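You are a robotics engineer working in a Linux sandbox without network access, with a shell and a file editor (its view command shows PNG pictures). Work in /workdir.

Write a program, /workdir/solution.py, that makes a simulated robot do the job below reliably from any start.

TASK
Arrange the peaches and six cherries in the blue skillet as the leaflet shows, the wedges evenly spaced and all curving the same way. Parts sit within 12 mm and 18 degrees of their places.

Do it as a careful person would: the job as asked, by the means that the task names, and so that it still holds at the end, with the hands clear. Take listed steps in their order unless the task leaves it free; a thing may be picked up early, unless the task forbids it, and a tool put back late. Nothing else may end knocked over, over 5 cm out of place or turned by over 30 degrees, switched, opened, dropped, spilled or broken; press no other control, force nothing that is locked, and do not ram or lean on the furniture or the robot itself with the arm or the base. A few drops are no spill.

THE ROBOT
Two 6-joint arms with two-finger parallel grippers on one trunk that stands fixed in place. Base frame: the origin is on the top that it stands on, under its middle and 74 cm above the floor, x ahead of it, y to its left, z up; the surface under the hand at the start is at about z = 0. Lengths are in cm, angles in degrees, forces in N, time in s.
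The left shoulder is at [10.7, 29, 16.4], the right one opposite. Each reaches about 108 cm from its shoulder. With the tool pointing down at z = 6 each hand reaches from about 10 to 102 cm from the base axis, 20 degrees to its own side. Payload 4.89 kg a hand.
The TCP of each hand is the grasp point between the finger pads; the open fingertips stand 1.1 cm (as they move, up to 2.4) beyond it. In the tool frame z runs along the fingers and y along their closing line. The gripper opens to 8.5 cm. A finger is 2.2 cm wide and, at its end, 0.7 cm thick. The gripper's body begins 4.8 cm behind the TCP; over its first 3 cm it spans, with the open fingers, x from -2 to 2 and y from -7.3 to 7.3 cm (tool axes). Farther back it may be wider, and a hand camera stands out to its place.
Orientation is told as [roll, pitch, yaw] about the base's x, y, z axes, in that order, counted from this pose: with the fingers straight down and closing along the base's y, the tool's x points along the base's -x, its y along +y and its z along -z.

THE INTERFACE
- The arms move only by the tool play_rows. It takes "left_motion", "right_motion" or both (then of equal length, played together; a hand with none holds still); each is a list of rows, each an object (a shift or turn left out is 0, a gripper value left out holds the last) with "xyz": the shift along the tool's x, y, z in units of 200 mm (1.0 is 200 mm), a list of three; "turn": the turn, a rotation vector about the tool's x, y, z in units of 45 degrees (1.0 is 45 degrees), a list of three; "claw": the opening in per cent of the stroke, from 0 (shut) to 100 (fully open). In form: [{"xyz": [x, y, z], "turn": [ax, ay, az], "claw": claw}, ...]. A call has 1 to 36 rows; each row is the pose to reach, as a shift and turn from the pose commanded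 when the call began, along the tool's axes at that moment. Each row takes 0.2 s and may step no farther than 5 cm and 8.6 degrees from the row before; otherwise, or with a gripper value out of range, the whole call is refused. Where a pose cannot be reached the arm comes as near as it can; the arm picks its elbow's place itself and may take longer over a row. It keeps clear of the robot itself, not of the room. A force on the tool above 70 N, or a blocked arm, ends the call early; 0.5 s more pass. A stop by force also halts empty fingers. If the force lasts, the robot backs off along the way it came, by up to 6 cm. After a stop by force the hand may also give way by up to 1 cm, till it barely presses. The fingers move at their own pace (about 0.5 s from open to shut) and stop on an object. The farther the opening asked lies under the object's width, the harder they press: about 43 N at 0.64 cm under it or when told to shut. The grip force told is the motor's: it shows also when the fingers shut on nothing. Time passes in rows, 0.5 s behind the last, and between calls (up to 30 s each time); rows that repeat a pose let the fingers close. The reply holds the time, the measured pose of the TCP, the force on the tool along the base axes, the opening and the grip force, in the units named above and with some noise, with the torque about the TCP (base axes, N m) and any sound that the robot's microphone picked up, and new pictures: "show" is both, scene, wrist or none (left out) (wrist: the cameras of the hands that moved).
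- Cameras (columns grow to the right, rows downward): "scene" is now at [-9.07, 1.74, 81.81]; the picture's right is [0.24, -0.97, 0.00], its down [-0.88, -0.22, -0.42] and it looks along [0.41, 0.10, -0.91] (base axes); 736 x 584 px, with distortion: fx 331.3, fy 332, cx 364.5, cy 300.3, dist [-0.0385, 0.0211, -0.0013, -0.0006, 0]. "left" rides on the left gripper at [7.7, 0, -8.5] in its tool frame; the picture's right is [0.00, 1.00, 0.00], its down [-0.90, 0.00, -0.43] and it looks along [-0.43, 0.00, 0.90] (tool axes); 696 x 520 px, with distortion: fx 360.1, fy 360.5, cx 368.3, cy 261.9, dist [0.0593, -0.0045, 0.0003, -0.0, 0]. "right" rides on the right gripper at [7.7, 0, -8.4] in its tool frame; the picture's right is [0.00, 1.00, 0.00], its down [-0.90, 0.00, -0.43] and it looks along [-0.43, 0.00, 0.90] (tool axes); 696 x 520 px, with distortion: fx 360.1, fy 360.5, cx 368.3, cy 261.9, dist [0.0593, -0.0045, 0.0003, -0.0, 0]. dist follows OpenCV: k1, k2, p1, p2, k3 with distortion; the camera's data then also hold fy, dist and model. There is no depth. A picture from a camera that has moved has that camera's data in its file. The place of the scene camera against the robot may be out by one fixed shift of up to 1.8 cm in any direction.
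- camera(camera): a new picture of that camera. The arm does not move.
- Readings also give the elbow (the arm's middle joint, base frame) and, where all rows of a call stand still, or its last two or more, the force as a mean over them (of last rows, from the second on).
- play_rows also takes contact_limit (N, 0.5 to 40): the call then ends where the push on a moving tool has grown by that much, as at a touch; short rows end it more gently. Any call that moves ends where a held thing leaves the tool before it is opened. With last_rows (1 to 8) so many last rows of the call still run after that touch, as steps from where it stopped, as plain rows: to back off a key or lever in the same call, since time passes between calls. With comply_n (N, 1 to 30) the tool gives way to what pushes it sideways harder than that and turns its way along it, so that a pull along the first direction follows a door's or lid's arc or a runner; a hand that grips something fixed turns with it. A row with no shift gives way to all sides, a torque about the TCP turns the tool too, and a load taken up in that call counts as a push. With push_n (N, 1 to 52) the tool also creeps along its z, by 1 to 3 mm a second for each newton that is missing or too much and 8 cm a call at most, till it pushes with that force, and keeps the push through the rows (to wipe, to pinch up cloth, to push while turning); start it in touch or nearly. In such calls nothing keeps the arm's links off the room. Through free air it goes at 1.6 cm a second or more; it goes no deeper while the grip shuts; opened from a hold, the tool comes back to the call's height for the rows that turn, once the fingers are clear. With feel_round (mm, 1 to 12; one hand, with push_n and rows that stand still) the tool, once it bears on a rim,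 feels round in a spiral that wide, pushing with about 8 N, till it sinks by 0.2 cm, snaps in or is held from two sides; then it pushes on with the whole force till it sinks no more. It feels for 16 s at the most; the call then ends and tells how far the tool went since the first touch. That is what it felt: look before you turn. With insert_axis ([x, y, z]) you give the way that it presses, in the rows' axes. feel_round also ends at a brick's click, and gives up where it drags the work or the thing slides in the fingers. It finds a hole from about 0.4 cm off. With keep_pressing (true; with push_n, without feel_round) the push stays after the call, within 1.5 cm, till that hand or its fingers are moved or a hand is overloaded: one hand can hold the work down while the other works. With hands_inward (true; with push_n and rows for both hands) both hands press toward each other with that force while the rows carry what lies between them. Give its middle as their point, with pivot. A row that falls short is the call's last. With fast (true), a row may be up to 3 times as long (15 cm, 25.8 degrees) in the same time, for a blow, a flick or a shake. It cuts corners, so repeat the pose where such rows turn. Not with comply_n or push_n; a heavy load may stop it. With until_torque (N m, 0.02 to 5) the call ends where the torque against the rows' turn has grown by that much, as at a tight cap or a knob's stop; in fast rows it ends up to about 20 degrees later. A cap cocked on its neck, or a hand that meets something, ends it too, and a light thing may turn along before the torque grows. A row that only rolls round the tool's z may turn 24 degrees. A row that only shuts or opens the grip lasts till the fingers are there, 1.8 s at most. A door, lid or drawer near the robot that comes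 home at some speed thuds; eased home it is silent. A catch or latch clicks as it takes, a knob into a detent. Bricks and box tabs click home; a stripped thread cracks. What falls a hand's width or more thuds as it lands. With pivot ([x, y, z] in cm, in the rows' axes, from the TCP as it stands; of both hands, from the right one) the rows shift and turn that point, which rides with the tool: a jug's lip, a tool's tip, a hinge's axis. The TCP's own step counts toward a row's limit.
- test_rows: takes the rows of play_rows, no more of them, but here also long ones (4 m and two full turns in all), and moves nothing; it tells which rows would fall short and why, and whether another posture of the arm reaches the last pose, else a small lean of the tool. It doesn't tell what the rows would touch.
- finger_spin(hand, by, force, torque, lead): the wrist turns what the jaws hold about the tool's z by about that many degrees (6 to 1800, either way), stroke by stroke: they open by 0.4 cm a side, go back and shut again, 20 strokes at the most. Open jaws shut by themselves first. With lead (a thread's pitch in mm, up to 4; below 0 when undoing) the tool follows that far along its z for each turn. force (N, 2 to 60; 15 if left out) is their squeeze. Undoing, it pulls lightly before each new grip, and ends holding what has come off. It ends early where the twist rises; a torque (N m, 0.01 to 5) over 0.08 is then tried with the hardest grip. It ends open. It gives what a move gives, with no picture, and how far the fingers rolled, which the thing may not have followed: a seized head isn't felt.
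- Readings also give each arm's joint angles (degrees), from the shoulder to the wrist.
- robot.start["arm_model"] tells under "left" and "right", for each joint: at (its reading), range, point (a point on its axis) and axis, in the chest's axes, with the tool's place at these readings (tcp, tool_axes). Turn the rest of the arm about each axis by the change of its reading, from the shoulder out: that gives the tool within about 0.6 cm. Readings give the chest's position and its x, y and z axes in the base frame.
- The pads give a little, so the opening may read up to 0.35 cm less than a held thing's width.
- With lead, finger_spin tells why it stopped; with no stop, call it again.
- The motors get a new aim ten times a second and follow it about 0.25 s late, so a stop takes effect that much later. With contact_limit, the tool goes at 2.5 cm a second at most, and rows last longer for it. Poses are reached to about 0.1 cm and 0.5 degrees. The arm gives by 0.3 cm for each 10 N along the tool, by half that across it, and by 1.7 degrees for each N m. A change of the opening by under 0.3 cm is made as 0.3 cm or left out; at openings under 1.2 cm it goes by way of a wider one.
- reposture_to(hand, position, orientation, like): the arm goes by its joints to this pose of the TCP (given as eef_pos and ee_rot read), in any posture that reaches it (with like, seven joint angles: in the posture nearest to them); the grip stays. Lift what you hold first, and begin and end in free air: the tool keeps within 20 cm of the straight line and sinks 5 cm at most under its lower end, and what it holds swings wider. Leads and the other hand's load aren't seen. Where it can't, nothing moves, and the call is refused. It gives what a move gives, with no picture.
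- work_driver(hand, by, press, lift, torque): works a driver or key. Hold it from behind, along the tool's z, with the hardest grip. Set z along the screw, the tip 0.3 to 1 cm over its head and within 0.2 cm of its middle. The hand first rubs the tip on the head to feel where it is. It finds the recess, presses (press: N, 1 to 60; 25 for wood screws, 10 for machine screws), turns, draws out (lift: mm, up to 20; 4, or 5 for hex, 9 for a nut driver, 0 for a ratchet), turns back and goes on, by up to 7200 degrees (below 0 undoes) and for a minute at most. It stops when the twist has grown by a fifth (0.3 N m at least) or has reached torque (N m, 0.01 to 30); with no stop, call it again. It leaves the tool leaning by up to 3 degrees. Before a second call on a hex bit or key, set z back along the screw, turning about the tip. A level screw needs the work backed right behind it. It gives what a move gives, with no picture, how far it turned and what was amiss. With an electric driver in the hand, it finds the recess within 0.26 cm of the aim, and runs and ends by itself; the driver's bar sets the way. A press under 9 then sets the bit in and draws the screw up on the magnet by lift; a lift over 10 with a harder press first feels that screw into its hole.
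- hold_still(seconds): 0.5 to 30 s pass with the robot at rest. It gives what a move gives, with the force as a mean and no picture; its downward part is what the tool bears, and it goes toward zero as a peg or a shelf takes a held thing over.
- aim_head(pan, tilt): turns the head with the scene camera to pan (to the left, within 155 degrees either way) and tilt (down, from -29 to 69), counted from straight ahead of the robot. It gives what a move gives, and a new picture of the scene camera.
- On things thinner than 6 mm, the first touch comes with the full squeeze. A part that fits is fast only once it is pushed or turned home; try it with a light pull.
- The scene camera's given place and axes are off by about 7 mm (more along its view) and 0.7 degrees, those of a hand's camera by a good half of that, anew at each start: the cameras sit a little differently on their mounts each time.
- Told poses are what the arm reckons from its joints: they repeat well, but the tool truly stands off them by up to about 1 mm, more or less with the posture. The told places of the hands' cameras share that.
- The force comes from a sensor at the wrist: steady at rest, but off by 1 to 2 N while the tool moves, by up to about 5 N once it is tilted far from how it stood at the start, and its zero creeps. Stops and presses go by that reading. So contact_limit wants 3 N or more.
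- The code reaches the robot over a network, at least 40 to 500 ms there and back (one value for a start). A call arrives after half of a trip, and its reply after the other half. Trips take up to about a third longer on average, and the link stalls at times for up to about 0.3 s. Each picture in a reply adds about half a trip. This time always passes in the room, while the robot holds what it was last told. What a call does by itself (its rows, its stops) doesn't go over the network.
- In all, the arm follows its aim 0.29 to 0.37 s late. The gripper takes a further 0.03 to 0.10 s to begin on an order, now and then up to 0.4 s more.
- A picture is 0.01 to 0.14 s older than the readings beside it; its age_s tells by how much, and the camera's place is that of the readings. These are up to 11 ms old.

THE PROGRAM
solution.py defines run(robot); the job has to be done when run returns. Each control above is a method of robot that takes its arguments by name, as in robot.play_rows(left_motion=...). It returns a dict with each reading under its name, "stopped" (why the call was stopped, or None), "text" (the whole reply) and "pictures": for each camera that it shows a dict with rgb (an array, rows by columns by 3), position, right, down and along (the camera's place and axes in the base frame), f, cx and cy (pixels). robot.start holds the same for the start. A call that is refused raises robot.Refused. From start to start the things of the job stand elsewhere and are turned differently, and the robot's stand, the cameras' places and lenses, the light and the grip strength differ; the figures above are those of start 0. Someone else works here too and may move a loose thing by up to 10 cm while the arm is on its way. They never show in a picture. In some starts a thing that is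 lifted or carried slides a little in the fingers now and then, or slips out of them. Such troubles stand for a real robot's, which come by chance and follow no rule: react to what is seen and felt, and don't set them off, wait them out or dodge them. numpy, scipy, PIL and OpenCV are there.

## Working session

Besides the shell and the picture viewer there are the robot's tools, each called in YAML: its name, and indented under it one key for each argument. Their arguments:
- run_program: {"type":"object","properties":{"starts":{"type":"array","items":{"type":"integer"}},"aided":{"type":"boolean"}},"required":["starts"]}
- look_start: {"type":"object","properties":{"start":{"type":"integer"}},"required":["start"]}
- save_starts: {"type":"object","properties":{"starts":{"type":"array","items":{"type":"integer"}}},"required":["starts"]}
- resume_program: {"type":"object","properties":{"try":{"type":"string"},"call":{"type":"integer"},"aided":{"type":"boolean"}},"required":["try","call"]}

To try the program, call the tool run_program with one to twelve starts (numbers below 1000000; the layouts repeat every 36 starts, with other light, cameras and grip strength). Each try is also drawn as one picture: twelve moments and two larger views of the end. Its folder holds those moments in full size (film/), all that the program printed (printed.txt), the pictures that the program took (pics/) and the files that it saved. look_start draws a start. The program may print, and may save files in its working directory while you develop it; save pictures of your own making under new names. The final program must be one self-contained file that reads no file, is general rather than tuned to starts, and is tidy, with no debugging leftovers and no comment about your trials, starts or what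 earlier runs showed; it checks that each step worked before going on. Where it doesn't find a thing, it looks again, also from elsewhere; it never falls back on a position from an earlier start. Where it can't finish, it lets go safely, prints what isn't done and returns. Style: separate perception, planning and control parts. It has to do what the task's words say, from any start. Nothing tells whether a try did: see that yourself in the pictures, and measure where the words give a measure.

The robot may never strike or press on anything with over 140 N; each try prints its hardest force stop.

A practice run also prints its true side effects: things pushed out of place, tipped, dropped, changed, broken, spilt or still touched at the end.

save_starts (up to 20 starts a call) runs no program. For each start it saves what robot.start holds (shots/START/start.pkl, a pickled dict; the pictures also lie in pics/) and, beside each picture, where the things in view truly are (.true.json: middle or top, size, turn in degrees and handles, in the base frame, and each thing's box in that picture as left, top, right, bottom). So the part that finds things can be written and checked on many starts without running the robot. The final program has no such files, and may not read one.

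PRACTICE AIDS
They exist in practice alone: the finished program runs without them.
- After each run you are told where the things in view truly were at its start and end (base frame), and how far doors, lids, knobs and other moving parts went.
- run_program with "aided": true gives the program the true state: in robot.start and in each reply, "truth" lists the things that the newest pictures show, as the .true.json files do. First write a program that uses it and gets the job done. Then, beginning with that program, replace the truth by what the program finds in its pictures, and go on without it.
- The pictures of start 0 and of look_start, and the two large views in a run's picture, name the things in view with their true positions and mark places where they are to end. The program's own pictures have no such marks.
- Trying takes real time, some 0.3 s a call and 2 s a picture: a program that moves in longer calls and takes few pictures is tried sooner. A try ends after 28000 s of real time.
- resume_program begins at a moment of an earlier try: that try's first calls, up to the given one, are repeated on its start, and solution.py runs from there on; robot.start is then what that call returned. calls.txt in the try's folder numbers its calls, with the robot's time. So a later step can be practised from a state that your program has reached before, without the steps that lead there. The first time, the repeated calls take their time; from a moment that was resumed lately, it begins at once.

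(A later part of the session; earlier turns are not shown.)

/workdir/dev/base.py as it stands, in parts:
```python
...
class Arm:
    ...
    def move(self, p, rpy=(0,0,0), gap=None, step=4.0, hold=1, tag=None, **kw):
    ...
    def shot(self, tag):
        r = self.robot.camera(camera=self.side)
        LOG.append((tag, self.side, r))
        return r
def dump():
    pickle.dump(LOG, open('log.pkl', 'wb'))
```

View /workdir/tmp/a.png

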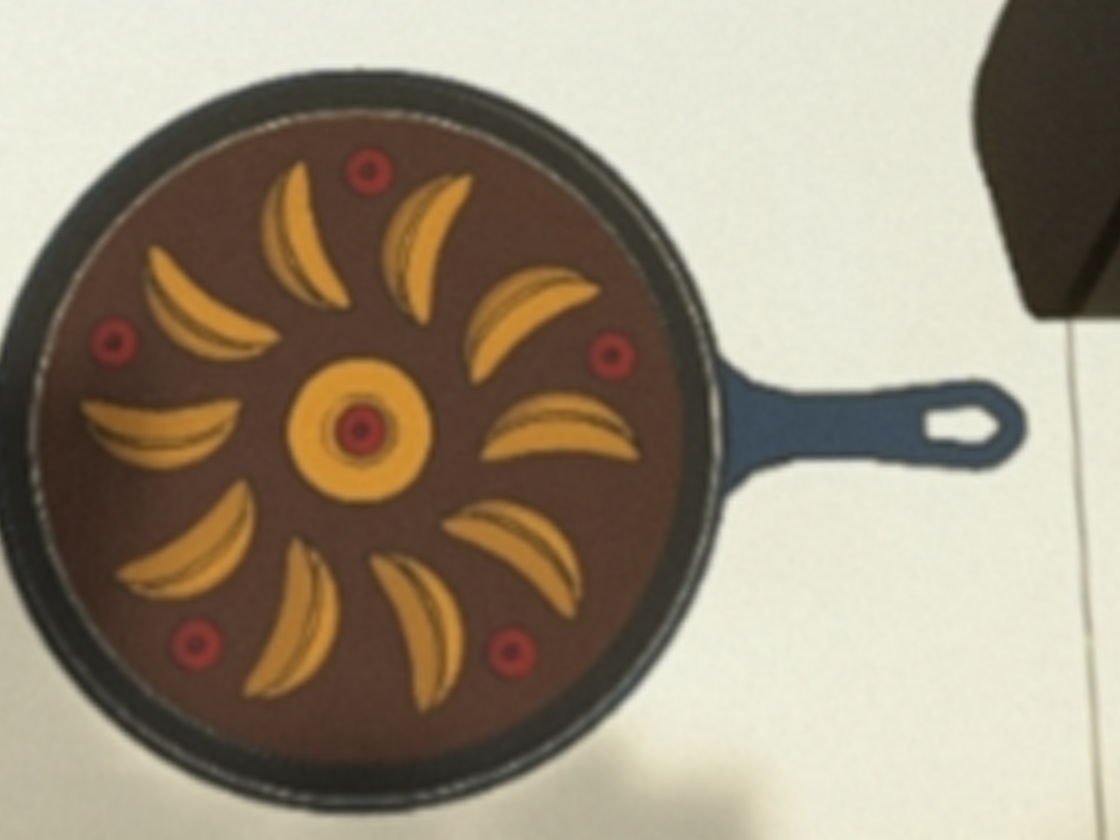

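```bash
cd /workdir; cat > dev/e2.py <<'E'
def tip(gap):
    return 2.4 - 5.715*(1-math.sqrt(1-((gap/2-0.5)/5.715)**2))
def near(r, p):
    t = min(r['truth'], key=lambda t: np.linalg.norm(np.array(t['centre'][:2])-p[:2]))
    return {k: t[k] for k in ('name','centre','yaw','tilt','foot_top_z')}
def run(robot):
    L, Rr = Arm(robot,'left'), Arm(robot,'right')
    T = robot.start['truth']
    L.move(L.p+[0,0,8]); L.move([36,31,20])
    Rr.move(Rr.p+[0,0,8]); Rr.move([35,-23,32])
    # touch tray
    L.move([37.5,30.5,4],(0,0,0),gap=3.0)
    L.move([37.5,33.3,4],(0,0,90),gap=0.0)
    L.move([38.1,30.6,4],(0,0,0),gap=0.0)
    r=L.move([38.1,30.6,2.4],(0,0,0),step=0.1,contact_limit=3); print(r['text'])
    L.move([38.1,30.6,6],(0,0,0))
    W = [t for t in T if t['name']=='peach wedge']
    for t, h in zip(W[1:5], (0.1,0.25,0.4,0.6)):
        c = np.array(t['centre']); y = t['yaw']
        print('wedge', c, y, 'h', h)
        L.move([c[0],c[1],7],(0,0,y),gap=4.0)
        z = 0.5+h+tip(2.4)
        L.move([c[0],c[1],z],(0,0,y),step=1)
        L.shot('pre')
        for g in np.arange(3.0,1.0,-0.32):
            L.move([c[0],c[1],z],(0,0,y),gap=g,tag='g%.2f'%g)
            if L.grip>12: break
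        print(near(L.shot('grip'),c))
        L.move([c[0],c[1],z+4],(0,0,y),step=1)
        print(near(L.shot('lift'),c))
        L.move([c[0],c[1],z+0.1],(0,0,y),step=1)
        L.move([c[0],c[1],z+0.1],(0,0,y),gap=3.6)
        L.move([c[0],c[1],7],(0,0,y))
        print(near(L.shot('after'),c))
    dump()
E
cat dev/base.py dev/e2.py > solution.py
```

```text
(no output)
```

run_program:
  starts: [0]
  aided: true

```text
start 0: the program ran to its end; ended at 110 s after 77 calls; force stops 1, the hardest at 70 N; side effects: pw wedge broken; pw wedge broken; pw wedge broken; pw wedge broken; picture: runs/005_start0/film.png
truly, at the start (base frame, cm): peach wedge middle [35.4, 42.4, 1.1], turned -12.0 degrees; peach wedge middle [34.2, 37.0, 1.1], turned -8.0 degrees; peach wedge middle [33.1, 31.6, 1.1], turned -18.0 degrees; peach wedge middle [31.9, 26.2, 1.1], turned -9.0 degrees; peach wedge middle [30.7, 20.9, 1.1], turned -11.0 degrees; peach wedge middle [44.4, 40.4, 1.1], turned -18.0 degrees; peach wedge middle [43.2, 35.0, 1.1], turned -7.0 degrees; peach wedge middle [42.1, 29.6, 1.1], turned -15.0 degrees; peach wedge middle [40.9, 24.3, 1.1], turned -15.0 degrees; peach wedge middle [39.7, 18.9, 1.1], turned -7.0 degrees; peach half middle [14.7, -14.0, 1.7], turned -54.0 degrees; candied cherry middle [16.3, -20.4, 1.3], turned -54.0 degrees; candied cherry middle [18.9, -24.0, 1.3], turned -4.0 degrees; candied cherry middle [21.4, -27.6, 1.3], turned 46.0 degrees; candied cherry middle [20.2, -17.6, 1.3], turned 96.0 degrees; candied cherry middle [22.8, -21.2, 1.3], turned 146.0 degrees
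truly, at the end (base frame, cm): peach wedge middle [34.3, 37.5, 0.9], turned -8.0 degrees; peach wedge middle [33.0, 31.8, 0.9], turned -18.0 degrees; peach wedge middle [31.9, 26.1, 1.0], turned -9.0 degrees; peach wedge middle [30.5, 20.5, 1.1], turned -11.0 degrees; peach wedge middle [44.4, 40.4, 1.1], turned -18.0 degrees; peach wedge middle [43.2, 35.0, 1.1], turned -7.0 degrees; peach wedge middle [42.1, 29.7, 1.1], turned -15.0 degrees; peach wedge middle [40.9, 24.3, 1.1], turned -15.0 degrees; peach wedge middle [39.7, 18.9, 1.1], turned -7.0 degrees; peach half middle [14.7, -14.0, 1.7], turned -54.0 degrees; candied cherry middle [16.3, -20.4, 1.3], turned -54.0 degrees; candied cherry middle [18.9, -24.0, 1.3], turned -4.0 degrees; candied cherry middle [21.4, -27.6, 1.3], turned 46.0 degrees; candied cherry middle [20.2, -17.6, 1.3], turned 96.0 degrees; candied cherry middle [22.8, -21.2, 1.3], turned 146.0 degrees; candied cherry middle [25.3, -24.8, 1.3], turned -164.0 degrees
 0.4] q [15.9, -6.1, 0.0, 148.4, 142.4, 89.8, 5.0] None t 92.5
left g3.00 to [30.7  20.9   3.46] (0, 0, -11.0) -> [30.7  20.94  3.45] [-0.2, -0.1, -10.9] gap 3.0 grip 0.0 F [0.8, 0.5, 0.4] q [15.9, -6.1, 0.0, 148.4, 142.4, 89.8, 5.0] None t 94.3
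left g2.68 to [30.7  20.9   3.46] (0, 0, -11.0) -> [30.7  20.94  3.45] [-0.2, -0.1, -10.8] gap 2.67 grip 0.1 F [0.7, 0.1, 0.7] q [15.9, -6.1, 0.0, 148.4, 142.4, 89.8, 5.0] None t 95.6
left g2.36 to [30.7  20.9   3.46] (0, 0, -11.0) -> [30.7  20.94  3.45] [-0.2, -0.1, -10.9] gap 2.41 grip 0.1 F [0.7, 0.5, 0.8] q [15.9, -6.1, 0.0, 148.4, 142.4, 89.8, 5.0] None t 96.9
left g2.04 to [30.7  20.9   3.46] (0, 0, -11.0) -> [30.7  20.94  3.45] [-0.2, -0.1, -10.8] gap 2.08 grip 0.1 F [0.8, 0.2, 0.5] q [15.9, -6.1, 0.0, 148.4, 142.4, 89.8, 5.0] None t 98.2
left g1.72 to [30.7  20.9   3.46] (0, 0, -11.0) -> [30.7  20.94  3.53] [-0.3, -0.1, -10.9] gap 1.88 grip 4.9 F [-0.2, 0.1, 2.7] q [15.8, -6.2, 0.0, 148.3, 142.2, 89.7, 5.0] None t 99.4
left g1.40 to [30.7  20.9   3.46] (0, 0, -11.0) -> [30.8  20.93  3.57] [0.0, 0.0, -10.9] gap 1.68 grip 10.6 F [1.8, 0.9, 5.3] q [16.0, -6.1, 0.0, 148.1, 142.0, 90.0, 5.1] None t 101.3
left g1.08 to [30.7  20.9   3.46] (0, 0, -11.0) -> [30.78 20.9   3.72] [-0.1, -0.1, -10.8] gap 1.39 grip 14.5 F [0.8, 1.8, 9.5] q [16.0, -6.4, 0.0, 148.1, 141.8, 89.9, 5.1] None t 102.6
{'name': 'peach wedge', 'centre': [30.7, 20.6, 1.2], 'yaw': -11.0, 'tilt': 27, 'foot_top_z': [-0.3, 2.8]}
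left None to [30.7  20.9   7.46] (0, 0, -11.0) -> [30.62 20.96  5.34] [-0.1, -0.1, -10.9] gap 1.09 grip 0.1 F [1.0, 0.3, 0.2] q [16.0, -9.8, 0.0, 147.0, 137.3, 89.9, 5.1] stopped in row 3 (left hand): the held thing left the tool; the commanded pose is now the measured one t 104.2
{'name': 'peach wedge', 'centre': [30.6, 20.5, 1.1], 'yaw': -11.0, 'tilt': 19, 'foot_top_z': [-0.4, 2.5]}
left None to [30.7  20.9   3.56] (0, 0, -11.0) -> [30.69 20.89  3.75] [-0.4, -0.1, -10.9] gap 1.12 grip 2.0 F [0.6, 0.0, 2.2] q [15.9, -6.6, 0.0, 148.1, 141.6, 89.6, 5.0] None t 106.7
left None to [30.7  20.9   3.56] (0, 0, -11.0) -> [30.7  20.9   3.72] [-0.3, 0.0, -10.9] gap 3.6 grip 0.0 F [0.4, -0.2, 0.5] q [15.9, -6.5, 0.0, 148.1, 141.6, 89.7, 5.0] None t 108.6
left None to [30.7 20.9  7. ] (0, 0, -11.0) -> [30.68 20.88  7.01] [0.1, 0.0, -10.9] gap 3.6 grip 0.0 F [0.6, -0.2, 0.4] q [16.3, -12.3, 0.0, 145.3, 132.9, 90.1, 5.4] None t 109.9
{'name': 'peach wedge', 'centre': [30.5, 20.5, 1.1], 'yaw': -11.0, 'tilt': 16, 'foot_top_z': [-0.3, 2.4]}
```

```bash
cd /workdir/runs/005_start0; sed -e 's/ q \[[^]]*\]//' -e 's/; the commanded pose is now the measured one//' -e 's/^left //' printed.txt | grep -v -e '^right_' -e '^chest' -e '^head' -e 'left_joint' -e left_elbow | cut -c1-210 | head -90; python3 - <<'E'
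import pickle,cv2,numpy as np
L=pickle.load(open('log.pkl','rb'))
ims=[]
for tag,side,r in L:
    im=r['pictures'][side]['rgb'][250:520,200:520,::-1].copy()
    cv2.putText(im,tag,(5,25),0,0.9,(0,0,255),2); ims.append(im)
cv2.imwrite('/workdir/tmp/a.png',np.vstack([np.hstack(ims[i:i+4]) for i in range(0,16,4)]))
E
```

```text
None to [55.7  45.7  33.87] (0, 0, 0) -> [55.66 45.66 33.92] [0.1, -0.1, -0.1] gap 8.51 grip 0.1 F [0.0, 0.1, 0.0] None t 1.6
None to [36 31 20] (0, 0, 0) -> [36.01 30.97 19.98] [0.1, -0.2, -0.1] gap 8.51 grip 0.0 F [0.3, 0.2, 0.4] None t 4.2
right None to [56.09 -1.76 32.53] (0, 0, 0) -> [56.05 -1.78 32.56] [0.0, 0.0, 0.0] gap 8.51 grip 0.1 F [0.2, -0.3, -0.3] None t 5.7
right None to [ 35 -23  32] (0, 0, 0) -> [ 34.95 -23.    32.01] [0.0, -0.1, 0.0] gap 8.51 grip 0.2 F [0.4, 0.2, 0.2] None t 8.3
None to [37.5 30.5  4. ] (0, 0, 0) -> [37.5  30.47  4.05] [0.1, 0.0, -0.2] gap 3.04 grip 0.2 F [0.8, -0.1, 0.3] None t 10.4
None to [37.5 33.3  4. ] (0, 0, 90) -> [37.5  33.29  4.03] [-0.2, 0.0, 90.0] gap 0.0 grip 31.4 F [0.0, -0.8, 0.3] None t 13.9
None to [38.1 30.6  4. ] (0, 0, 0) -> [38.08 30.59  4.  ] [0.2, 0.3, -0.2] gap 0.0 grip 31.3 F [0.4, 0.2, 0.2] None t 17.4
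None to [38.1 30.6  2.4] (0, 0, 0) -> [38.14 30.58  2.9 ] [0.2, 0.3, -0.1] gap 0.0 grip 31.0 F [1.0, -0.2, 1.0] stopped in row 13 (left hand): the force on the tool changed by as much as was asked; the commande
time: 20.7
left_eef_pos: [38.14, 30.58, 2.9]
left_ee_rot: [0.2, 0.3, -0.1]
left_wrist_force: [1.0, -0.2, 1.0]
left_wrist_torque: [0.06, 0.15, -0.02]
left_finger_gap: 0.0
left_gripper_force: 31.0
joints allow a turn about the tool's z of: [170.0, -170.0]
stopped in row 13 (left hand): the force on the tool changed by as much as was asked; the commanded pose now lies on the row's line, as far along as the tool got
None to [38.1 30.6  6. ] (0, 0, 0) -> [38.01 30.57  6.  ] [-0.2, -0.4, -0.1] gap 0.0 grip 30.7 F [0.5, -0.2, 0.3] None t 22.0
wedge [34.2 37.   1.1] -8.0 h 0.1
None to [34.2 37.   7. ] (0, 0, -8.0) -> [34.06 36.99  6.95] [-0.4, -0.3, -7.7] gap 3.99 grip 0.1 F [0.8, -0.2, 0.5] None t 23.5
None to [34.2  37.    2.96] (0, 0, -8.0) -> [34.07 37.    2.9 ] [-0.3, -0.3, -7.8] gap 3.99 grip 0.1 F [0.9, -0.3, 0.5] None t 25.6
g3.00 to [34.2  37.    2.96] (0, 0, -8.0) -> [34.07 37.    2.91] [-0.3, -0.3, -7.8] gap 3.0 grip 0.0 F [1.1, -0.2, 0.3] None t 27.4
g2.68 to [34.2  37.    2.96] (0, 0, -8.0) -> [34.08 37.    2.91] [-0.3, -0.3, -7.8] gap 2.67 grip 0.1 F [0.8, -0.2, 0.4] None t 28.7
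g2.36 to [34.2  37.    2.96] (0, 0, -8.0) -> [34.08 37.    2.93] [-0.3, -0.3, -7.7] gap 2.41 grip 0.4 F [0.9, -0.9, 1.0] None t 30.0
g2.04 to [34.2  37.    2.96] (0, 0, -8.0) -> [34.12 37.01  3.15] [-0.4, -0.3, -7.7] gap 2.11 grip 5.2 F [-1.2, 0.1, 6.0] None t 31.4
g1.72 to [34.2  37.    2.96] (0, 0, -8.0) -> [34.12 36.94  3.15] [-0.3, -0.2, -7.8] gap 1.95 grip 8.6 F [-1.6, -0.7, 6.6] None t 33.6
g1.40 to [34.2  37.    2.96] (0, 0, -8.0) -> [34.25 36.96  3.44] [-0.7, -0.4, -7.6] gap 1.65 grip 11.9 F [0.2, 2.8, 6.7] stopped in row 2 (left hand): the force on the tool passed its limit at 70 N (the reading
g1.08 to [34.2  37.    2.96] (0, 0, -8.0) -> [34.24 36.91  3.35] [-0.5, -0.3, -8.1] gap 1.49 grip 17.0 F [2.2, -3.4, 17.1] None t 35.8
{'name': 'peach wedge', 'centre': [34.4, 36.9, 1.4], 'yaw': -8.0, 'tilt': 41, 'foot_top_z': [-0.3, 3.1]}
None to [34.2  37.    6.96] (0, 0, -8.0) -> [34.05 36.94  6.75] [-0.2, 0.1, -8.1] gap 1.29 grip 10.9 F [0.9, 0.5, -0.4] None t 38.0
{'name': 'peach wedge', 'centre': [34.2, 36.9, 4.9], 'yaw': -8.0, 'tilt': 65, 'foot_top_z': [3.3, 6.6]}
None to [34.2  37.    3.06] (0, 0, -8.0) -> [34.11 36.94  3.03] [-0.2, 0.0, -8.1] gap 1.29 grip 10.1 F [-0.6, -0.6, 6.3] None t 40.2
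None to [34.2  37.    3.06] (0, 0, -8.0) -> [34.12 36.94  3.03] [-0.2, 0.0, -8.1] gap 3.6 grip 0.0 F [0.7, 0.3, -0.2] None t 42.1
None to [34.2 37.   7. ] (0, 0, -8.0) -> [34.07 36.96  6.82] [-0.2, 0.0, -8.1] gap 3.6 grip 0.1 F [1.0, 0.1, 0.1] None t 43.4
{'name': 'peach wedge', 'centre': [34.3, 37.5, 0.9], 'yaw': -8.0, 'tilt': 16, 'foot_top_z': [-0.5, 2.3]}
wedge [33.1 31.6  1.1] -18.0 h 0.25
None to [33.1 31.6  7. ] (0, 0, -18.0) -> [32.97 31.56  6.81] [0.0, 0.0, -18.1] gap 3.99 grip 0.0 F [0.7, 0.2, 0.2] None t 45.2
None to [33.1  31.6   3.11] (0, 0, -18.0) -> [32.98 31.56  2.91] [0.0, 0.0, -18.1] gap 3.99 grip 0.1 F [1.1, -0.4, 0.9] None t 47.1
g3.00 to [33.1  31.6   3.11] (0, 0, -18.0) -> [32.97 31.56  2.91] [0.0, 0.0, -18.1] gap 3.0 grip 0.0 F [1.0, -0.2, 0.6] None t 48.9
g2.68 to [33.1  31.6   3.11] (0, 0, -18.0) -> [32.97 31.56  2.91] [0.0, 0.0, -18.1] gap 2.67 grip 0.0 F [1.0, -0.5, 0.7] None t 50.1
g2.36 to [33.1  31.6   3.11] (0, 0, -18.0) -> [32.98 31.56  2.94] [-0.1, 0.0, -18.1] gap 2.41 grip 0.7 F [1.3, -0.4, 1.7] None t 51.4
g2.04 to [33.1  31.6   3.11] (0, 0, -18.0) -> [32.98 31.56  3.09] [-0.2, 0.0, -18.1] gap 2.15 grip 7.0 F [-0.7, 0.0, 6.1] None t 52.9
g1.72 to [33.1  31.6   3.11] (0, 0, -18.0) -> [32.98 31.51  3.17] [0.0, 0.1, -18.1] gap 1.91 grip 9.1 F [-1.6, 0.8, 6.9] None t 55.0
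g1.40 to [33.1  31.6   3.11] (0, 0, -18.0) -> [32.96 31.44  3.17] [-0.4, 0.2, -18.2] gap 1.68 grip 9.3 F [-0.8, -2.5, 10.1] None t 57.1
g1.08 to [33.1  31.6   3.11] (0, 0, -18.0) -> [32.95 31.53  2.93] [0.0, 0.1, -18.2] gap 1.09 grip 1.6 F [0.8, -0.6, 1.4] None t 59.2
{'name': 'peach wedge', 'centre': [32.9, 31.5, 1.7], 'yaw': -18.0, 'tilt': 64, 'foot_top_z': [0.0, 3.3]}
None to [33.1  31.6   7.11] (0, 0, -18.0) -> [32.93 31.53  6.92] [0.0, 0.1, -18.2] gap 1.09 grip 1.4 F [1.0, 0.1, 0.2] None t 61.5
{'name': 'peach wedge', 'centre': [32.9, 31.5, 5.7], 'yaw': -18.0, 'tilt': 64, 'foot_top_z': [4.0, 7.3]}
None to [33.1  31.6   3.21] (0, 0, -18.0) -> [32.96 31.52  2.97] [0.0, 0.1, -18.2] gap 1.09 grip 1.4 F [0.7, 0.1, 0.4] None t 63.7
None to [33.1  31.6   3.21] (0, 0, -18.0) -> [32.95 31.52  2.97] [0.0, 0.1, -18.2] gap 3.56 grip 0.0 F [0.8, 0.2, 0.5] None t 65.2
None to [33.1 31.6  7. ] (0, 0, -18.0) -> [33.   31.53  6.78] [0.0, 0.1, -18.2] gap 3.56 grip 0.0 F [0.3, -0.2, 0.7] None t 66.4
{'name': 'peach wedge', 'centre': [33.0, 31.8, 0.9], 'yaw': -18.0, 'tilt': 11, 'foot_top_z': [-0.4, 2.2]}
wedge [31.9 26.2  1.1] -9.0 h 0.4
None to [31.9 26.2  7. ] (0, 0, -9.0) -> [31.75 26.12  6.76] [0.0, 0.0, -9.2] gap 3.96 grip 0.0 F [1.1, -0.3, -0.1] None t 68.2
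None to [31.9  26.2   3.26] (0, 0, -9.0) -> [31.75 26.1   3.03] [-0.1, 0.1, -9.3] gap 3.96 grip 0.0 F [0.7, -0.2, 0.9] None t 70.1
g3.00 to [31.9  26.2   3.26] (0, 0, -9.0) -> [31.75 26.1   3.04] [-0.1, 0.1, -9.3] gap 2.97 grip 0.0 F [1.0, -0.6, 0.6] None t 72.1
g2.68 to [31.9  26.2   3.26] (0, 0, -9.0) -> [31.75 26.1   3.03] [-0.1, 0.1, -9.3] gap 2.67 grip 0.1 F [1.0, -0.5, 1.2] None t 73.3
g2.36 to [31.9  26.2   3.26] (0, 0, -9.0) -> [31.75 26.1   3.03] [-0.1, 0.1, -9.3] gap 2.38 grip 0.0 F [0.8, 0.1, 0.8] None t 74.6
g2.04 to [31.9  26.2   3.26] (0, 0, -9.0) -> [31.72 26.12  3.1 ] [0.0, 0.2, -9.2] gap 2.08 grip 0.4 F [0.8, 0.1, 0.7] stopped in row 2 (left hand): the held thing left the tool t 76.5
g1.72 to [31.9  26.2   3.26] (0, 0, -9.0) -> [31.9  26.16  3.35] [-0.2, 0.2, -9.2] gap 1.72 grip 5.5 F [0.2, -0.9, 6.4] None t 77.8
g1.40 to [31.9  26.2   3.26] (0, 0, -9.0) -> [31.9  26.2   3.34] [-0.4, 0.1, -9.2] gap 1.68 grip 10.7 F [0.2, -2.6, 6.4] None t 79.0
g1.08 to [31.9  26.2   3.26] (0, 0, -9.0) -> [31.93 26.18  3.43] [-0.6, -0.1, -9.2] gap 1.45 grip 13.9 F [-0.8, -2.5, 9.3] None t 81.2
{'name': 'peach wedge', 'centre': [32.0, 26.0, 1.3], 'yaw': -9.0, 'tilt': 34, 'foot_top_z': [-0.3, 2.9]}
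None to [31.9  26.2   7.26] (0, 0, -9.0) -> [31.86 26.22  7.18] [-0.3, -0.1, -9.1] gap 1.32 grip 10.2 F [0.8, -0.3, 0.3] None t 83.4
{'name': 'peach wedge', 'centre': [31.9, 26.0, 5.0], 'yaw': -9.0, 'tilt': 44, 'foot_top_z': [3.3, 6.7]}
None to [31.9  26.2   3.36] (0, 0, -9.0) -> [31.87 26.27  3.54] [-0.3, 0.0, -9.2] gap 1.35 grip 11.7 F [-1.5, 2.5, 9.4] None t 85.7
None to [31.9  26.2   3.36] (0, 0, -9.0) -> [31.88 26.27  3.55] [-0.3, -0.1, -9.1] gap 3.6 grip 0.1 F [0.9, -0.2, 0.6] None t 87.6
None to [31.9 26.2  7. ] (0, 0, -9.0) -> [31.83 26.21  6.93] [-0.3, -0.1, -9.1] gap 3.6 grip 0.1 F [1.1, -0.4, 0.1] None t 88.8
{'name': 'peach wedge', 'centre': [31.9, 26.1, 1.0], 'yaw': -9.0, 'tilt': 16, 'foot_top_z': [-0.4, 2.4]}
wedge [30.7 20.9  1.1] -11.0 h 0.6
None to [30.7 20.9  7. ] (0, 0, -11.0) -> [30.67 20.96  6.92] [-0.2, 0.0, -10.9] gap 3.99 grip 0.1 F [1.0, 0.0, 0.3] None t 90.6
None to [30.7  20.9   3.46] (0, 0, -11.0) -> [30.7  20.94  3.45] [-0.2, 0.0, -10.9] gap 3.99 grip 0.1 F [0.6, 0.3, 0.4] None t 92.5
g3.00 to [30.7  20.9   3.46] (0, 0, -11.0) -> [30.7  20.94  3.45] [-0.2, -0.1, -10.9] gap 3.0 grip 0.0 F [0.8, 0.5, 0.4] None t 94.3
g2.68 to [30.7  20.9   3.46] (0, 0, -11.0) -> [30.7  20.94  3.45] [-0.2, -0.1, -10.8] gap 2.67 grip 0.1 F [0.7, 0.1, 0.7] None t 95.6
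g2.36 to [30.7  20.9   3.46] (0, 0, -11.0) -> [30.7  20.94  3.45] [-0.2, -0.1, -10.9] gap 2.41 grip 0.1 F [0.7, 0.5, 0.8] None t 96.9
g2.04 to [30.7  20.9   3.46] (0, 0, -11.0) -> [30.7  20.94  3.45] [-0.2, -0.1, -10.8] gap 2.08 grip 0.1 F [0.8, 0.2, 0.5] None t 98.2
g1.72 to [30.7  20.9   3.46] (0, 0, -11.0) -> [30.7  20.94  3.53] [-0.3, -0.1, -10.9] gap 1.88 grip 4.9 F [-0.2, 0.1, 2.7] None t 99.4
g1.40 to [30.7  20.9   3.46] (0, 0, -11.0) -> [30.8  20.93  3.57] [0.0, 0.0, -10.9] gap 1.68 grip 10.6 F [1.8, 0.9, 5.3] None t 101.3
g1.08 to [30.7  20.9   3.46] (0, 0, -11.0) -> [30.78 20.9   3.72] [-0.1, -0.1, -10.8] gap 1.39 grip 14.5 F [0.8, 1.8, 9.5] None t 102.6
{'name': 'peach wedge', 'centre': [30.7, 20.6, 1.2], 'yaw': -11.0, 'tilt': 27, 'foot_top_z': [-0.3, 2.8]}
None to [30.7  20.9   7.46] (0, 0, -11.0) -> [30.62 20.96  5.34] [-0.1, -0.1, -10.9] gap 1.09 grip 0.1 F [1.0, 0.3, 0.2] stopped in row 3 (left hand): the held thing left the tool t 104.2
{'name': 'peach wedge', 'centre': [30.6, 20.5, 1.1], 'yaw': -11.0, 'tilt': 19, 'foot_top_z': [-0.4, 2.5]}
None to [30.7  20.9   3.56] (0, 0, -11.0) -> [30.69 20.89  3.75] [-0.4, -0.1, -10.9] gap 1.12 grip 2.0 F [0.6, 0.0, 2.2] None t 106.7
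None to [30.7  20.9   3.56] (0, 0, -11.0) -> [30.7  20.9   3.72] [-0.3, 0.0, -10.9] gap 3.6 grip 0.0 F [0.4, -0.2, 0.5] None t 108.6
None to [30.7 20.9  7. ] (0, 0, -11.0) -> [30.68 20.88  7.01] [0.1, 0.0, -10.9] gap 3.6 grip 0.0 F [0.6, -0.2, 0.4] None t 109.9
{'name': 'peach wedge', 'centre': [30.5, 20.5, 1.1], 'yaw': -11.0, 'tilt': 16, 'foot_top_z': [-0.3, 2.4]}
```

View /workdir/tmp/a.png

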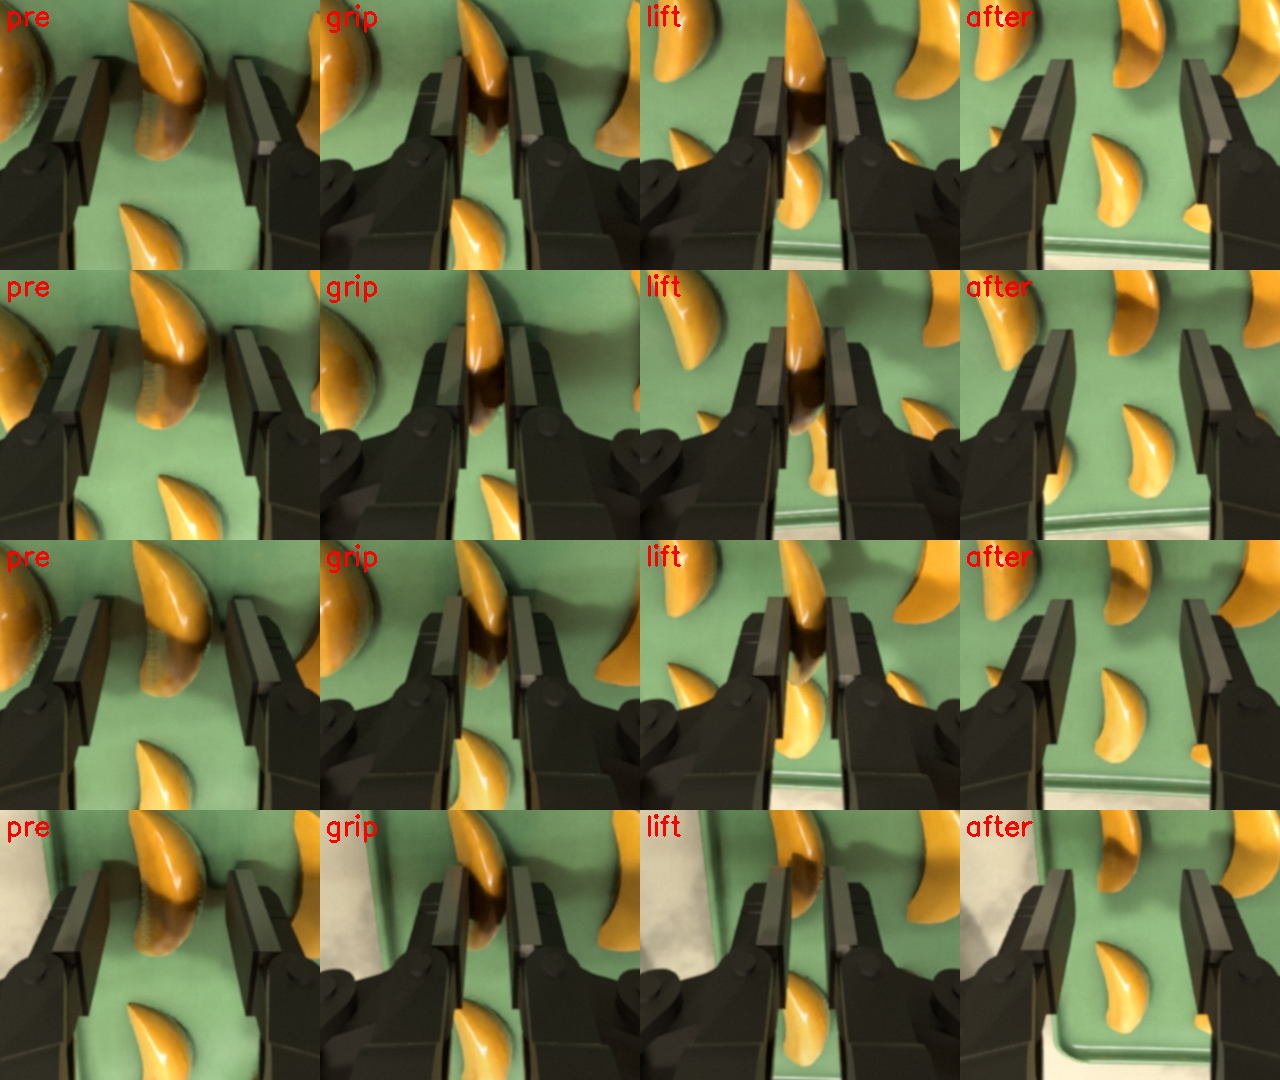

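```bash
cd /workdir; cat > dev/base.py <<'E'
import math, pickle, json
import numpy as np, cv2
from scipy.spatial.transform import Rotation as Rot

R0 = np.diag([-1.0, 1.0, -1.0])
def rot_of(rpy):
    return Rot.from_euler('xyz', rpy, degrees=True).as_matrix() @ R0
def tip(gap):
    return 2.4 - 5.715*(1-math.sqrt(1-((gap/2-0.5)/5.715)**2))
def near(r, p):
    t = min(r['truth'], key=lambda t: np.linalg.norm(np.array(t['centre'][:2])-p[:2]))
    return [t[k] for k in ('name','centre','size','yaw','tilt')]
LOG = []
class Arm:
    def __init__(self, robot, side):
        self.robot, self.side = robot, side
        self.take(robot.start)
        self.cp, self.cR = self.p.copy(), self.R.copy()
    def take(self, r):
        s = self.side
        self.r = r
        self.p = np.array(r[s+'_eef_pos'], float); self.R = rot_of(r[s+'_ee_rot'])
        self.gap = r[s+'_finger_gap']; self.grip = r[s+'_gripper_force']; self.F = r[s+'_wrist_force']
    def row(self, p, R, gap=None):
        dp = self.cR.T @ (np.array(p, float) - self.cp)
        rv = Rot.from_matrix(self.cR.T @ R).as_rotvec(degrees=True)
        r = {'xyz': (dp/20).tolist(), 'turn': (rv/45).tolist()}
        if gap is not None: r['claw'] = float(np.clip(gap/8.5*100, 0, 100))
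        return r
    def play(self, poses, free=False, tag=None, **kw):
        rows = [self.row(*x) for x in poses]
        r = self.robot.play_rows(**{self.side+'_motion': rows}, **kw)
        self.take(r)
        p, R = poses[-1][:2]
        if r['stopped'] and 'held thing left the tool' not in r['stopped'][-30:]:
            self.cp, self.cR = self.p.copy(), self.R.copy()
        else:
            self.cp, self.cR = np.array(p, float), R
            if free:
                self.cp += 0.5*(self.p-self.cp)
                self.cR = self.cR @ Rot.from_rotvec(0.5*Rot.from_matrix(self.cR.T@self.R).as_rotvec()).as_matrix()
        if tag or r['stopped']:
            print(self.side[0], tag, 'err', np.round(self.p-p,2), 'gap', self.gap, 'grip', self.grip, 'F', self.F, (r['stopped'] or '')[:90])
        return r
    def move(self, p, rpy=(0,0,0), gap=None, step=4.0, hold=1, **kw):
        R = rot_of(rpy); p = np.array(p, float)
        rv = Rot.from_matrix(self.cR.T @ R).as_rotvec(degrees=True)
        n = max(1, math.ceil(np.linalg.norm(p-self.cp)/step), math.ceil(np.linalg.norm(rv)/8))
        poses = [(self.cp+(p-self.cp)*k/n, self.cR@Rot.from_rotvec(rv*k/n, degrees=True).as_matrix(), gap) for k in range(1,n+1)]
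        return self.play(poses+[poses[-1]]*hold, **kw)
    def shot(self, tag):
        r = self.robot.camera(camera=self.side)
        LOG.append((tag, self.side, r))
        return r
def dump():
    pickle.dump(LOG, open('log.pkl', 'wb'))
E
cat > dev/e3.py <<'E'
def run(robot):
    L, Rr = Arm(robot,'left'), Arm(robot,'right')
    T = robot.start['truth']
    L.move(L.p+[0,0,8],free=True); L.move([36,31,20],free=True)
    W = [t for t in T if t['name']=='peach wedge']
    for t, (phi,h) in zip(W[1:5]+W[7:9], ((0,0.02),(-8,0.05),(-15,0.05),(-22,0.05),(-30,0.05),(10,0.05))):
        c = np.array(t['centre']); y = t['yaw']
        print('wedge', c, y, 'phi', phi, 'h', h)
        rpy=(phi,0,y); R=rot_of(rpy); ey=np.array([-math.sin(math.radians(y)),math.cos(math.radians(y)),0])
        def tcp(g):
            mid = np.array([c[0],c[1],0])+ey*0.25
            mid[2] = 0.5+h+(g/2+0.7)*abs(math.sin(math.radians(phi)))
            return mid - R[:,2]*tip(g)
        L.move(tcp(3.6)+[0,0,4],rpy,gap=3.6,free=True)
        L.move(tcp(3.6)+[0,0,1],rpy,free=True)
        L.move(tcp(3.6),rpy,step=1,tag='down')
        L.shot('pre')
        L.move(tcp(2.9),rpy,gap=2.9)
        for g in np.arange(2.55,1.0,-0.08):
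            L.play([(tcp(g),R,g+0.4)]*2+[(tcp(g),R,g)]*2,tag='g%.2f'%g if g<2.5 else None)
            if L.grip>2.0: break
        print(near(L.shot('grip'),c))
        L.move(tcp(g)+[0,0,4],rpy,step=1,tag='lift')
        L.move(tcp(g)+[8,0,8],rpy); L.move(tcp(g)+[0,0,4],rpy,tag='back')
        print(near(L.shot('lift'),c))
        L.move(tcp(g)+[0,0,0.1],rpy,step=1,tag='down')
        L.move(tcp(3.2)+[0,0,0.1],rpy,gap=3.2)
        L.move(tcp(3.2)+[0,0,4],rpy,free=True)
        print(near(L.shot('after'),c))
    dump()
E
cat dev/base.py dev/e3.py > solution.py
```

```text
(no output)
```

run_program:
  starts: [0]
  aided: true

```text
start 0: the program ran to its end; ended at 208 s after 145 calls; force stops 0; side effects: pw wedge broken; picture: runs/006_start0/film.png
truly, at the start (base frame, cm): peach wedge middle [35.4, 42.4, 1.1], turned -12.0 degrees; peach wedge middle [34.2, 37.0, 1.1], turned -8.0 degrees; peach wedge middle [33.1, 31.6, 1.1], turned -18.0 degrees; peach wedge middle [31.9, 26.2, 1.1], turned -9.0 degrees; peach wedge middle [30.7, 20.9, 1.1], turned -11.0 degrees; peach wedge middle [44.4, 40.4, 1.1], turned -18.0 degrees; peach wedge middle [43.2, 35.0, 1.1], turned -7.0 degrees; peach wedge middle [42.1, 29.6, 1.1], turned -15.0 degrees; peach wedge middle [40.9, 24.3, 1.1], turned -15.0 degrees; peach wedge middle [39.7, 18.9, 1.1], turned -7.0 degrees; peach half middle [14.7, -14.0, 1.7], turned -54.0 degrees; candied cherry middle [16.3, -20.4, 1.3], turned -54.0 degrees; candied cherry middle [18.9, -24.0, 1.3], turned -4.0 degrees; candied cherry middle [21.4, -27.6, 1.3], turned 46.0 degrees; candied cherry middle [20.2, -17.6, 1.3], turned 96.0 degrees; candied cherry middle [22.8, -21.2, 1.3], turned 146.0 degrees
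truly, at the end (base frame, cm): peach wedge middle [35.4, 42.4, 1.1], turned -12.0 degrees; peach wedge middle [34.7, 37.8, 1.1], turned -14.0 degrees; peach wedge middle [33.2, 31.7, 1.1], turned -19.0 degrees; peach wedge middle [31.9, 26.2, 1.1], turned -10.0 degrees; peach wedge middle [30.7, 20.9, 1.1], turned -11.0 degrees; peach wedge middle [44.4, 40.4, 1.1], turned -18.0 degrees; peach wedge middle [43.2, 35.0, 1.1], turned -7.0 degrees; peach wedge middle [42.0, 29.5, 1.1], turned -15.0 degrees; peach wedge middle [40.9, 24.4, 1.1], turned -15.0 degrees; peach wedge middle [39.7, 18.9, 1.1], turned -7.0 degrees; peach half middle [14.7, -14.0, 1.7], turned -54.0 degrees; candied cherry middle [16.3, -20.4, 1.3], turned -54.0 degrees; candied cherry middle [18.9, -24.0, 1.3], turned -4.0 degrees; candied cherry middle [21.4, -27.6, 1.3], turned 46.0 degrees; candied cherry middle [20.2, -17.6, 1.3], turned 96.0 degrees; candied cherry middle [22.8, -21.2, 1.3], turned 146.0 degrees
 2.1 F [0.6, -0.4, 0.4] 
['peach wedge', [30.7, 20.8, 1.1], [6.2, 2.6, 2.1], -11.0, 25]
wedge [42.1 29.6  1.1] -15.0 phi -30 h 0.05
l down err [ 0.01 -0.02  0.01] gap 3.63 grip 0.1 F [0.2, -0.6, 0.5] 
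l g2.47 err [0.06 0.02 0.02] gap 2.44 grip 0.0 F [0.3, -0.5, 0.6] 
l g2.39 err [ 0.08  0.04 -0.08] gap 2.38 grip 0.0 F [-0.1, -0.3, 0.4] 
l g2.31 err [ 0.08  0.04 -0.04] gap 2.31 grip 0.0 F [0.4, -0.3, 1.3] 
l g2.23 err [ 0.08  0.04 -0.04] gap 2.24 grip 0.1 F [0.3, -0.6, 0.7] 
l g2.15 err [ 0.08  0.03 -0.02] gap 2.15 grip 0.0 F [0.4, -0.4, 1.1] 
l g2.07 err [ 0.08  0.03 -0.  ] gap 2.05 grip 0.0 F [0.3, -0.2, 1.1] 
l g1.99 err [0.08 0.03 0.  ] gap 1.95 grip 0.0 F [0.3, -0.5, 0.9] 
l g1.91 err [0.08 0.03 0.02] gap 1.95 grip 0.0 F [0.4, -0.9, 0.8] 
l g1.83 err [ 0.09  0.02 -0.06] gap 1.85 grip 0.1 F [0.7, -1.0, 0.8] 
l g1.75 err [ 0.09  0.02 -0.04] gap 1.75 grip 0.1 F [0.5, -0.4, 0.9] 
l g1.67 err [ 0.09  0.01 -0.02] gap 1.65 grip 0.2 F [0.4, -0.7, 1.3] 
l g1.59 err [0.09 0.01 0.02] gap 1.58 grip 1.2 F [0.0, -1.3, 2.3] 
l g1.51 err [0.08 0.08 0.05] gap 1.55 grip 1.8 F [-0.4, -1.3, 2.7] 
l g1.43 err [0.06 0.01 0.04] gap 1.55 grip 4.0 F [-0.6, -0.4, 3.2] 
['peach wedge', [42.1, 29.4, 1.1], [6.2, 2.6, 2.1], -15.0, 21]
l lift err [ 0.02  0.   -0.04] gap 1.55 grip 3.6 F [0.9, -0.7, 0.7] 
l back err [-0.04  0.02 -0.01] gap 1.55 grip 3.8 F [0.2, -0.3, 0.2] 
['peach wedge', [42.0, 29.4, 5.1], [6.2, 2.6, 2.1], -15.0, 21]
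l down err [ 0.06  0.02 -0.05] gap 1.55 grip 4.0 F [0.7, -0.5, 1.2] 
['peach wedge', [42.0, 29.5, 1.1], [6.2, 2.6, 2.1], -15.0, 25]
wedge [40.9 24.3  1.1] -15.0 phi 10 h 0.05
l down err [ 0.01  0.01 -0.  ] gap 3.6 grip 0.1 F [0.5, -0.6, 0.1] 
l g2.47 err [ 0.    0.03 -0.  ] gap 2.51 grip 0.0 F [1.1, -0.5, 0.2] 
l g2.39 err [0.   0.02 0.01] gap 2.44 grip 0.6 F [1.3, -0.5, 0.8] 
l g2.31 err [ 0.   -0.02  0.  ] gap 2.28 grip 0.0 F [1.1, -0.8, 0.7] stopped in row 4 (left hand): the held thing left the tool; the commanded pose is now the 
l g2.23 err [0.01 0.02 0.05] gap 2.21 grip 0.5 F [0.7, -1.0, 1.7] 
l g2.15 err [-0.01  0.02  0.06] gap 2.21 grip 2.5 F [0.2, -0.1, 2.5] 
['peach wedge', [40.9, 24.4, 1.1], [6.2, 2.6, 2.1], -15.0, 23]
l lift err [-0.03  0.01 -0.  ] gap 2.11 grip 0.0 F [0.5, -0.7, 0.1] 
l back err [ 0.03  0.02 -0.  ] gap 2.11 grip 0.1 F [1.1, 0.0, -0.1] 
['peach wedge', [40.9, 24.4, 1.1], [6.2, 2.6, 2.1], -15.0, 22]
l down err [0.04 0.01 0.07] gap 2.11 grip 0.9 F [1.0, -0.4, 1.5] 
['peach wedge', [40.9, 24.4, 1.1], [6.2, 2.6, 2.1], -15.0, 22]
```

```bash
cd /workdir/runs; cd $(ls -d 0* | tail -1); grep -v -E 'grip 0\.[012] F .* $' printed.txt | cut -c1-170
```

```text
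wedge [34.2 37.   1.1] -8.0 phi 0 h 0.02
l g2.39 err [-0.01  0.01  0.01] gap 2.38 grip 0.5 F [0.2, -0.6, 0.8] 
l g2.31 err [-0.    0.01  0.02] gap 2.41 grip 1.1 F [0.3, -0.3, 0.9] 
l g2.23 err [0.02 0.   0.13] gap 2.28 grip 1.8 F [0.3, -0.3, 3.8] 
l g2.15 err [0.02 0.01 0.11] gap 2.28 grip 3.3 F [-0.4, 0.5, 3.7] 
['peach wedge', [34.3, 37.1, 1.1], [6.2, 2.6, 2.1], -8.0, 27]
['peach wedge', [34.3, 37.0, 1.1], [6.2, 2.6, 2.1], -8.0, 25]
l down err [0.01 0.   0.11] gap 2.24 grip 2.3 F [-0.2, -0.9, 5.7] 
['peach wedge', [34.3, 37.1, 1.1], [6.2, 2.6, 2.1], -8.0, 25]
wedge [33.1 31.6  1.1] -18.0 phi -8 h 0.05
l g2.15 err [-0.04 -0.04 -0.07] gap 2.11 grip 0.3 F [0.8, -0.4, 0.7] 
l g1.99 err [-0.03 -0.04  0.02] gap 1.95 grip 5.7 F [0.9, -0.4, 2.0] 
['peach wedge', [33.1, 31.6, 1.1], [6.2, 2.6, 2.1], -18.0, 24]
['peach wedge', [33.0, 31.5, 1.1], [6.2, 2.6, 2.1], -18.0, 25]
['peach wedge', [33.1, 31.6, 1.1], [6.2, 2.6, 2.1], -18.0, 25]
wedge [31.9 26.2  1.1] -9.0 phi -15 h 0.05
l g1.83 err [-0.02  0.01  0.03] gap 1.82 grip 1.0 F [0.3, -0.1, 1.8] 
l g1.75 err [-0.02  0.02  0.06] gap 1.82 grip 2.1 F [0.0, 0.5, 3.1] 
['peach wedge', [31.9, 26.2, 1.1], [6.2, 2.6, 2.1], -9.0, 24]
['peach wedge', [31.9, 26.1, 1.1], [6.2, 2.6, 2.1], -9.0, 25]
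l down err [-0.04 -0.04  0.03] gap 1.75 grip 1.4 F [-0.1, -0.5, 2.8] 
['peach wedge', [31.8, 26.1, 1.1], [6.2, 2.6, 2.1], -9.0, 25]
wedge [30.7 20.9  1.1] -11.0 phi -22 h 0.05
l g1.75 err [0.06 0.03 0.01] gap 1.75 grip 0.4 F [0.7, -0.1, 0.5] 
l g1.67 err [0.07 0.03 0.02] gap 1.72 grip 1.3 F [0.2, -0.1, 0.9] 
l g1.59 err [0.07 0.02 0.03] gap 1.68 grip 2.3 F [0.7, 0.0, 1.2] 
['peach wedge', [30.7, 20.8, 1.1], [6.2, 2.6, 2.1], -11.0, 24]
l lift err [ 0.    0.04 -0.01] gap 1.68 grip 1.8 F [0.5, -0.1, 0.7] 
l back err [-0.04  0.05 -0.08] gap 1.68 grip 2.5 F [0.5, -0.6, 0.5] 
['peach wedge', [30.6, 20.8, 5.0], [6.2, 2.6, 2.1], -11.0, 25]
l down err [-0.01  0.05 -0.04] gap 1.68 grip 2.1 F [0.6, -0.4, 0.4] 
['peach wedge', [30.7, 20.8, 1.1], [6.2, 2.6, 2.1], -11.0, 25]
wedge [42.1 29.6  1.1] -15.0 phi -30 h 0.05
l g1.59 err [0.09 0.01 0.02] gap 1.58 grip 1.2 F [0.0, -1.3, 2.3] 
l g1.51 err [0.08 0.08 0.05] gap 1.55 grip 1.8 F [-0.4, -1.3, 2.7] 
l g1.43 err [0.06 0.01 0.04] gap 1.55 grip 4.0 F [-0.6, -0.4, 3.2] 
['peach wedge', [42.1, 29.4, 1.1], [6.2, 2.6, 2.1], -15.0, 21]
l lift err [ 0.02  0.   -0.04] gap 1.55 grip 3.6 F [0.9, -0.7, 0.7] 
l back err [-0.04  0.02 -0.01] gap 1.55 grip 3.8 F [0.2, -0.3, 0.2] 
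['peach wedge', [42.0, 29.4, 5.1], [6.2, 2.6, 2.1], -15.0, 21]
l down err [ 0.06  0.02 -0.05] gap 1.55 grip 4.0 F [0.7, -0.5, 1.2] 
['peach wedge', [42.0, 29.5, 1.1], [6.2, 2.6, 2.1], -15.0, 25]
wedge [40.9 24.3  1.1] -15.0 phi 10 h 0.05
l g2.39 err [0.   0.02 0.01] gap 2.44 grip 0.6 F [1.3, -0.5, 0.8] 
l g2.23 err [0.01 0.02 0.05] gap 2.21 grip 0.5 F [0.7, -1.0, 1.7] 
l g2.15 err [-0.01  0.02  0.06] gap 2.21 grip 2.5 F [0.2, -0.1, 2.5] 
['peach wedge', [40.9, 24.4, 1.1], [6.2, 2.6, 2.1], -15.0, 23]
['peach wedge', [40.9, 24.4, 1.1], [6.2, 2.6, 2.1], -15.0, 22]
l down err [0.04 0.01 0.07] gap 2.11 grip 0.9 F [1.0, -0.4, 1.5] 
['peach wedge', [40.9, 24.4, 1.1], [6.2, 2.6, 2.1], -15.0, 22]
```

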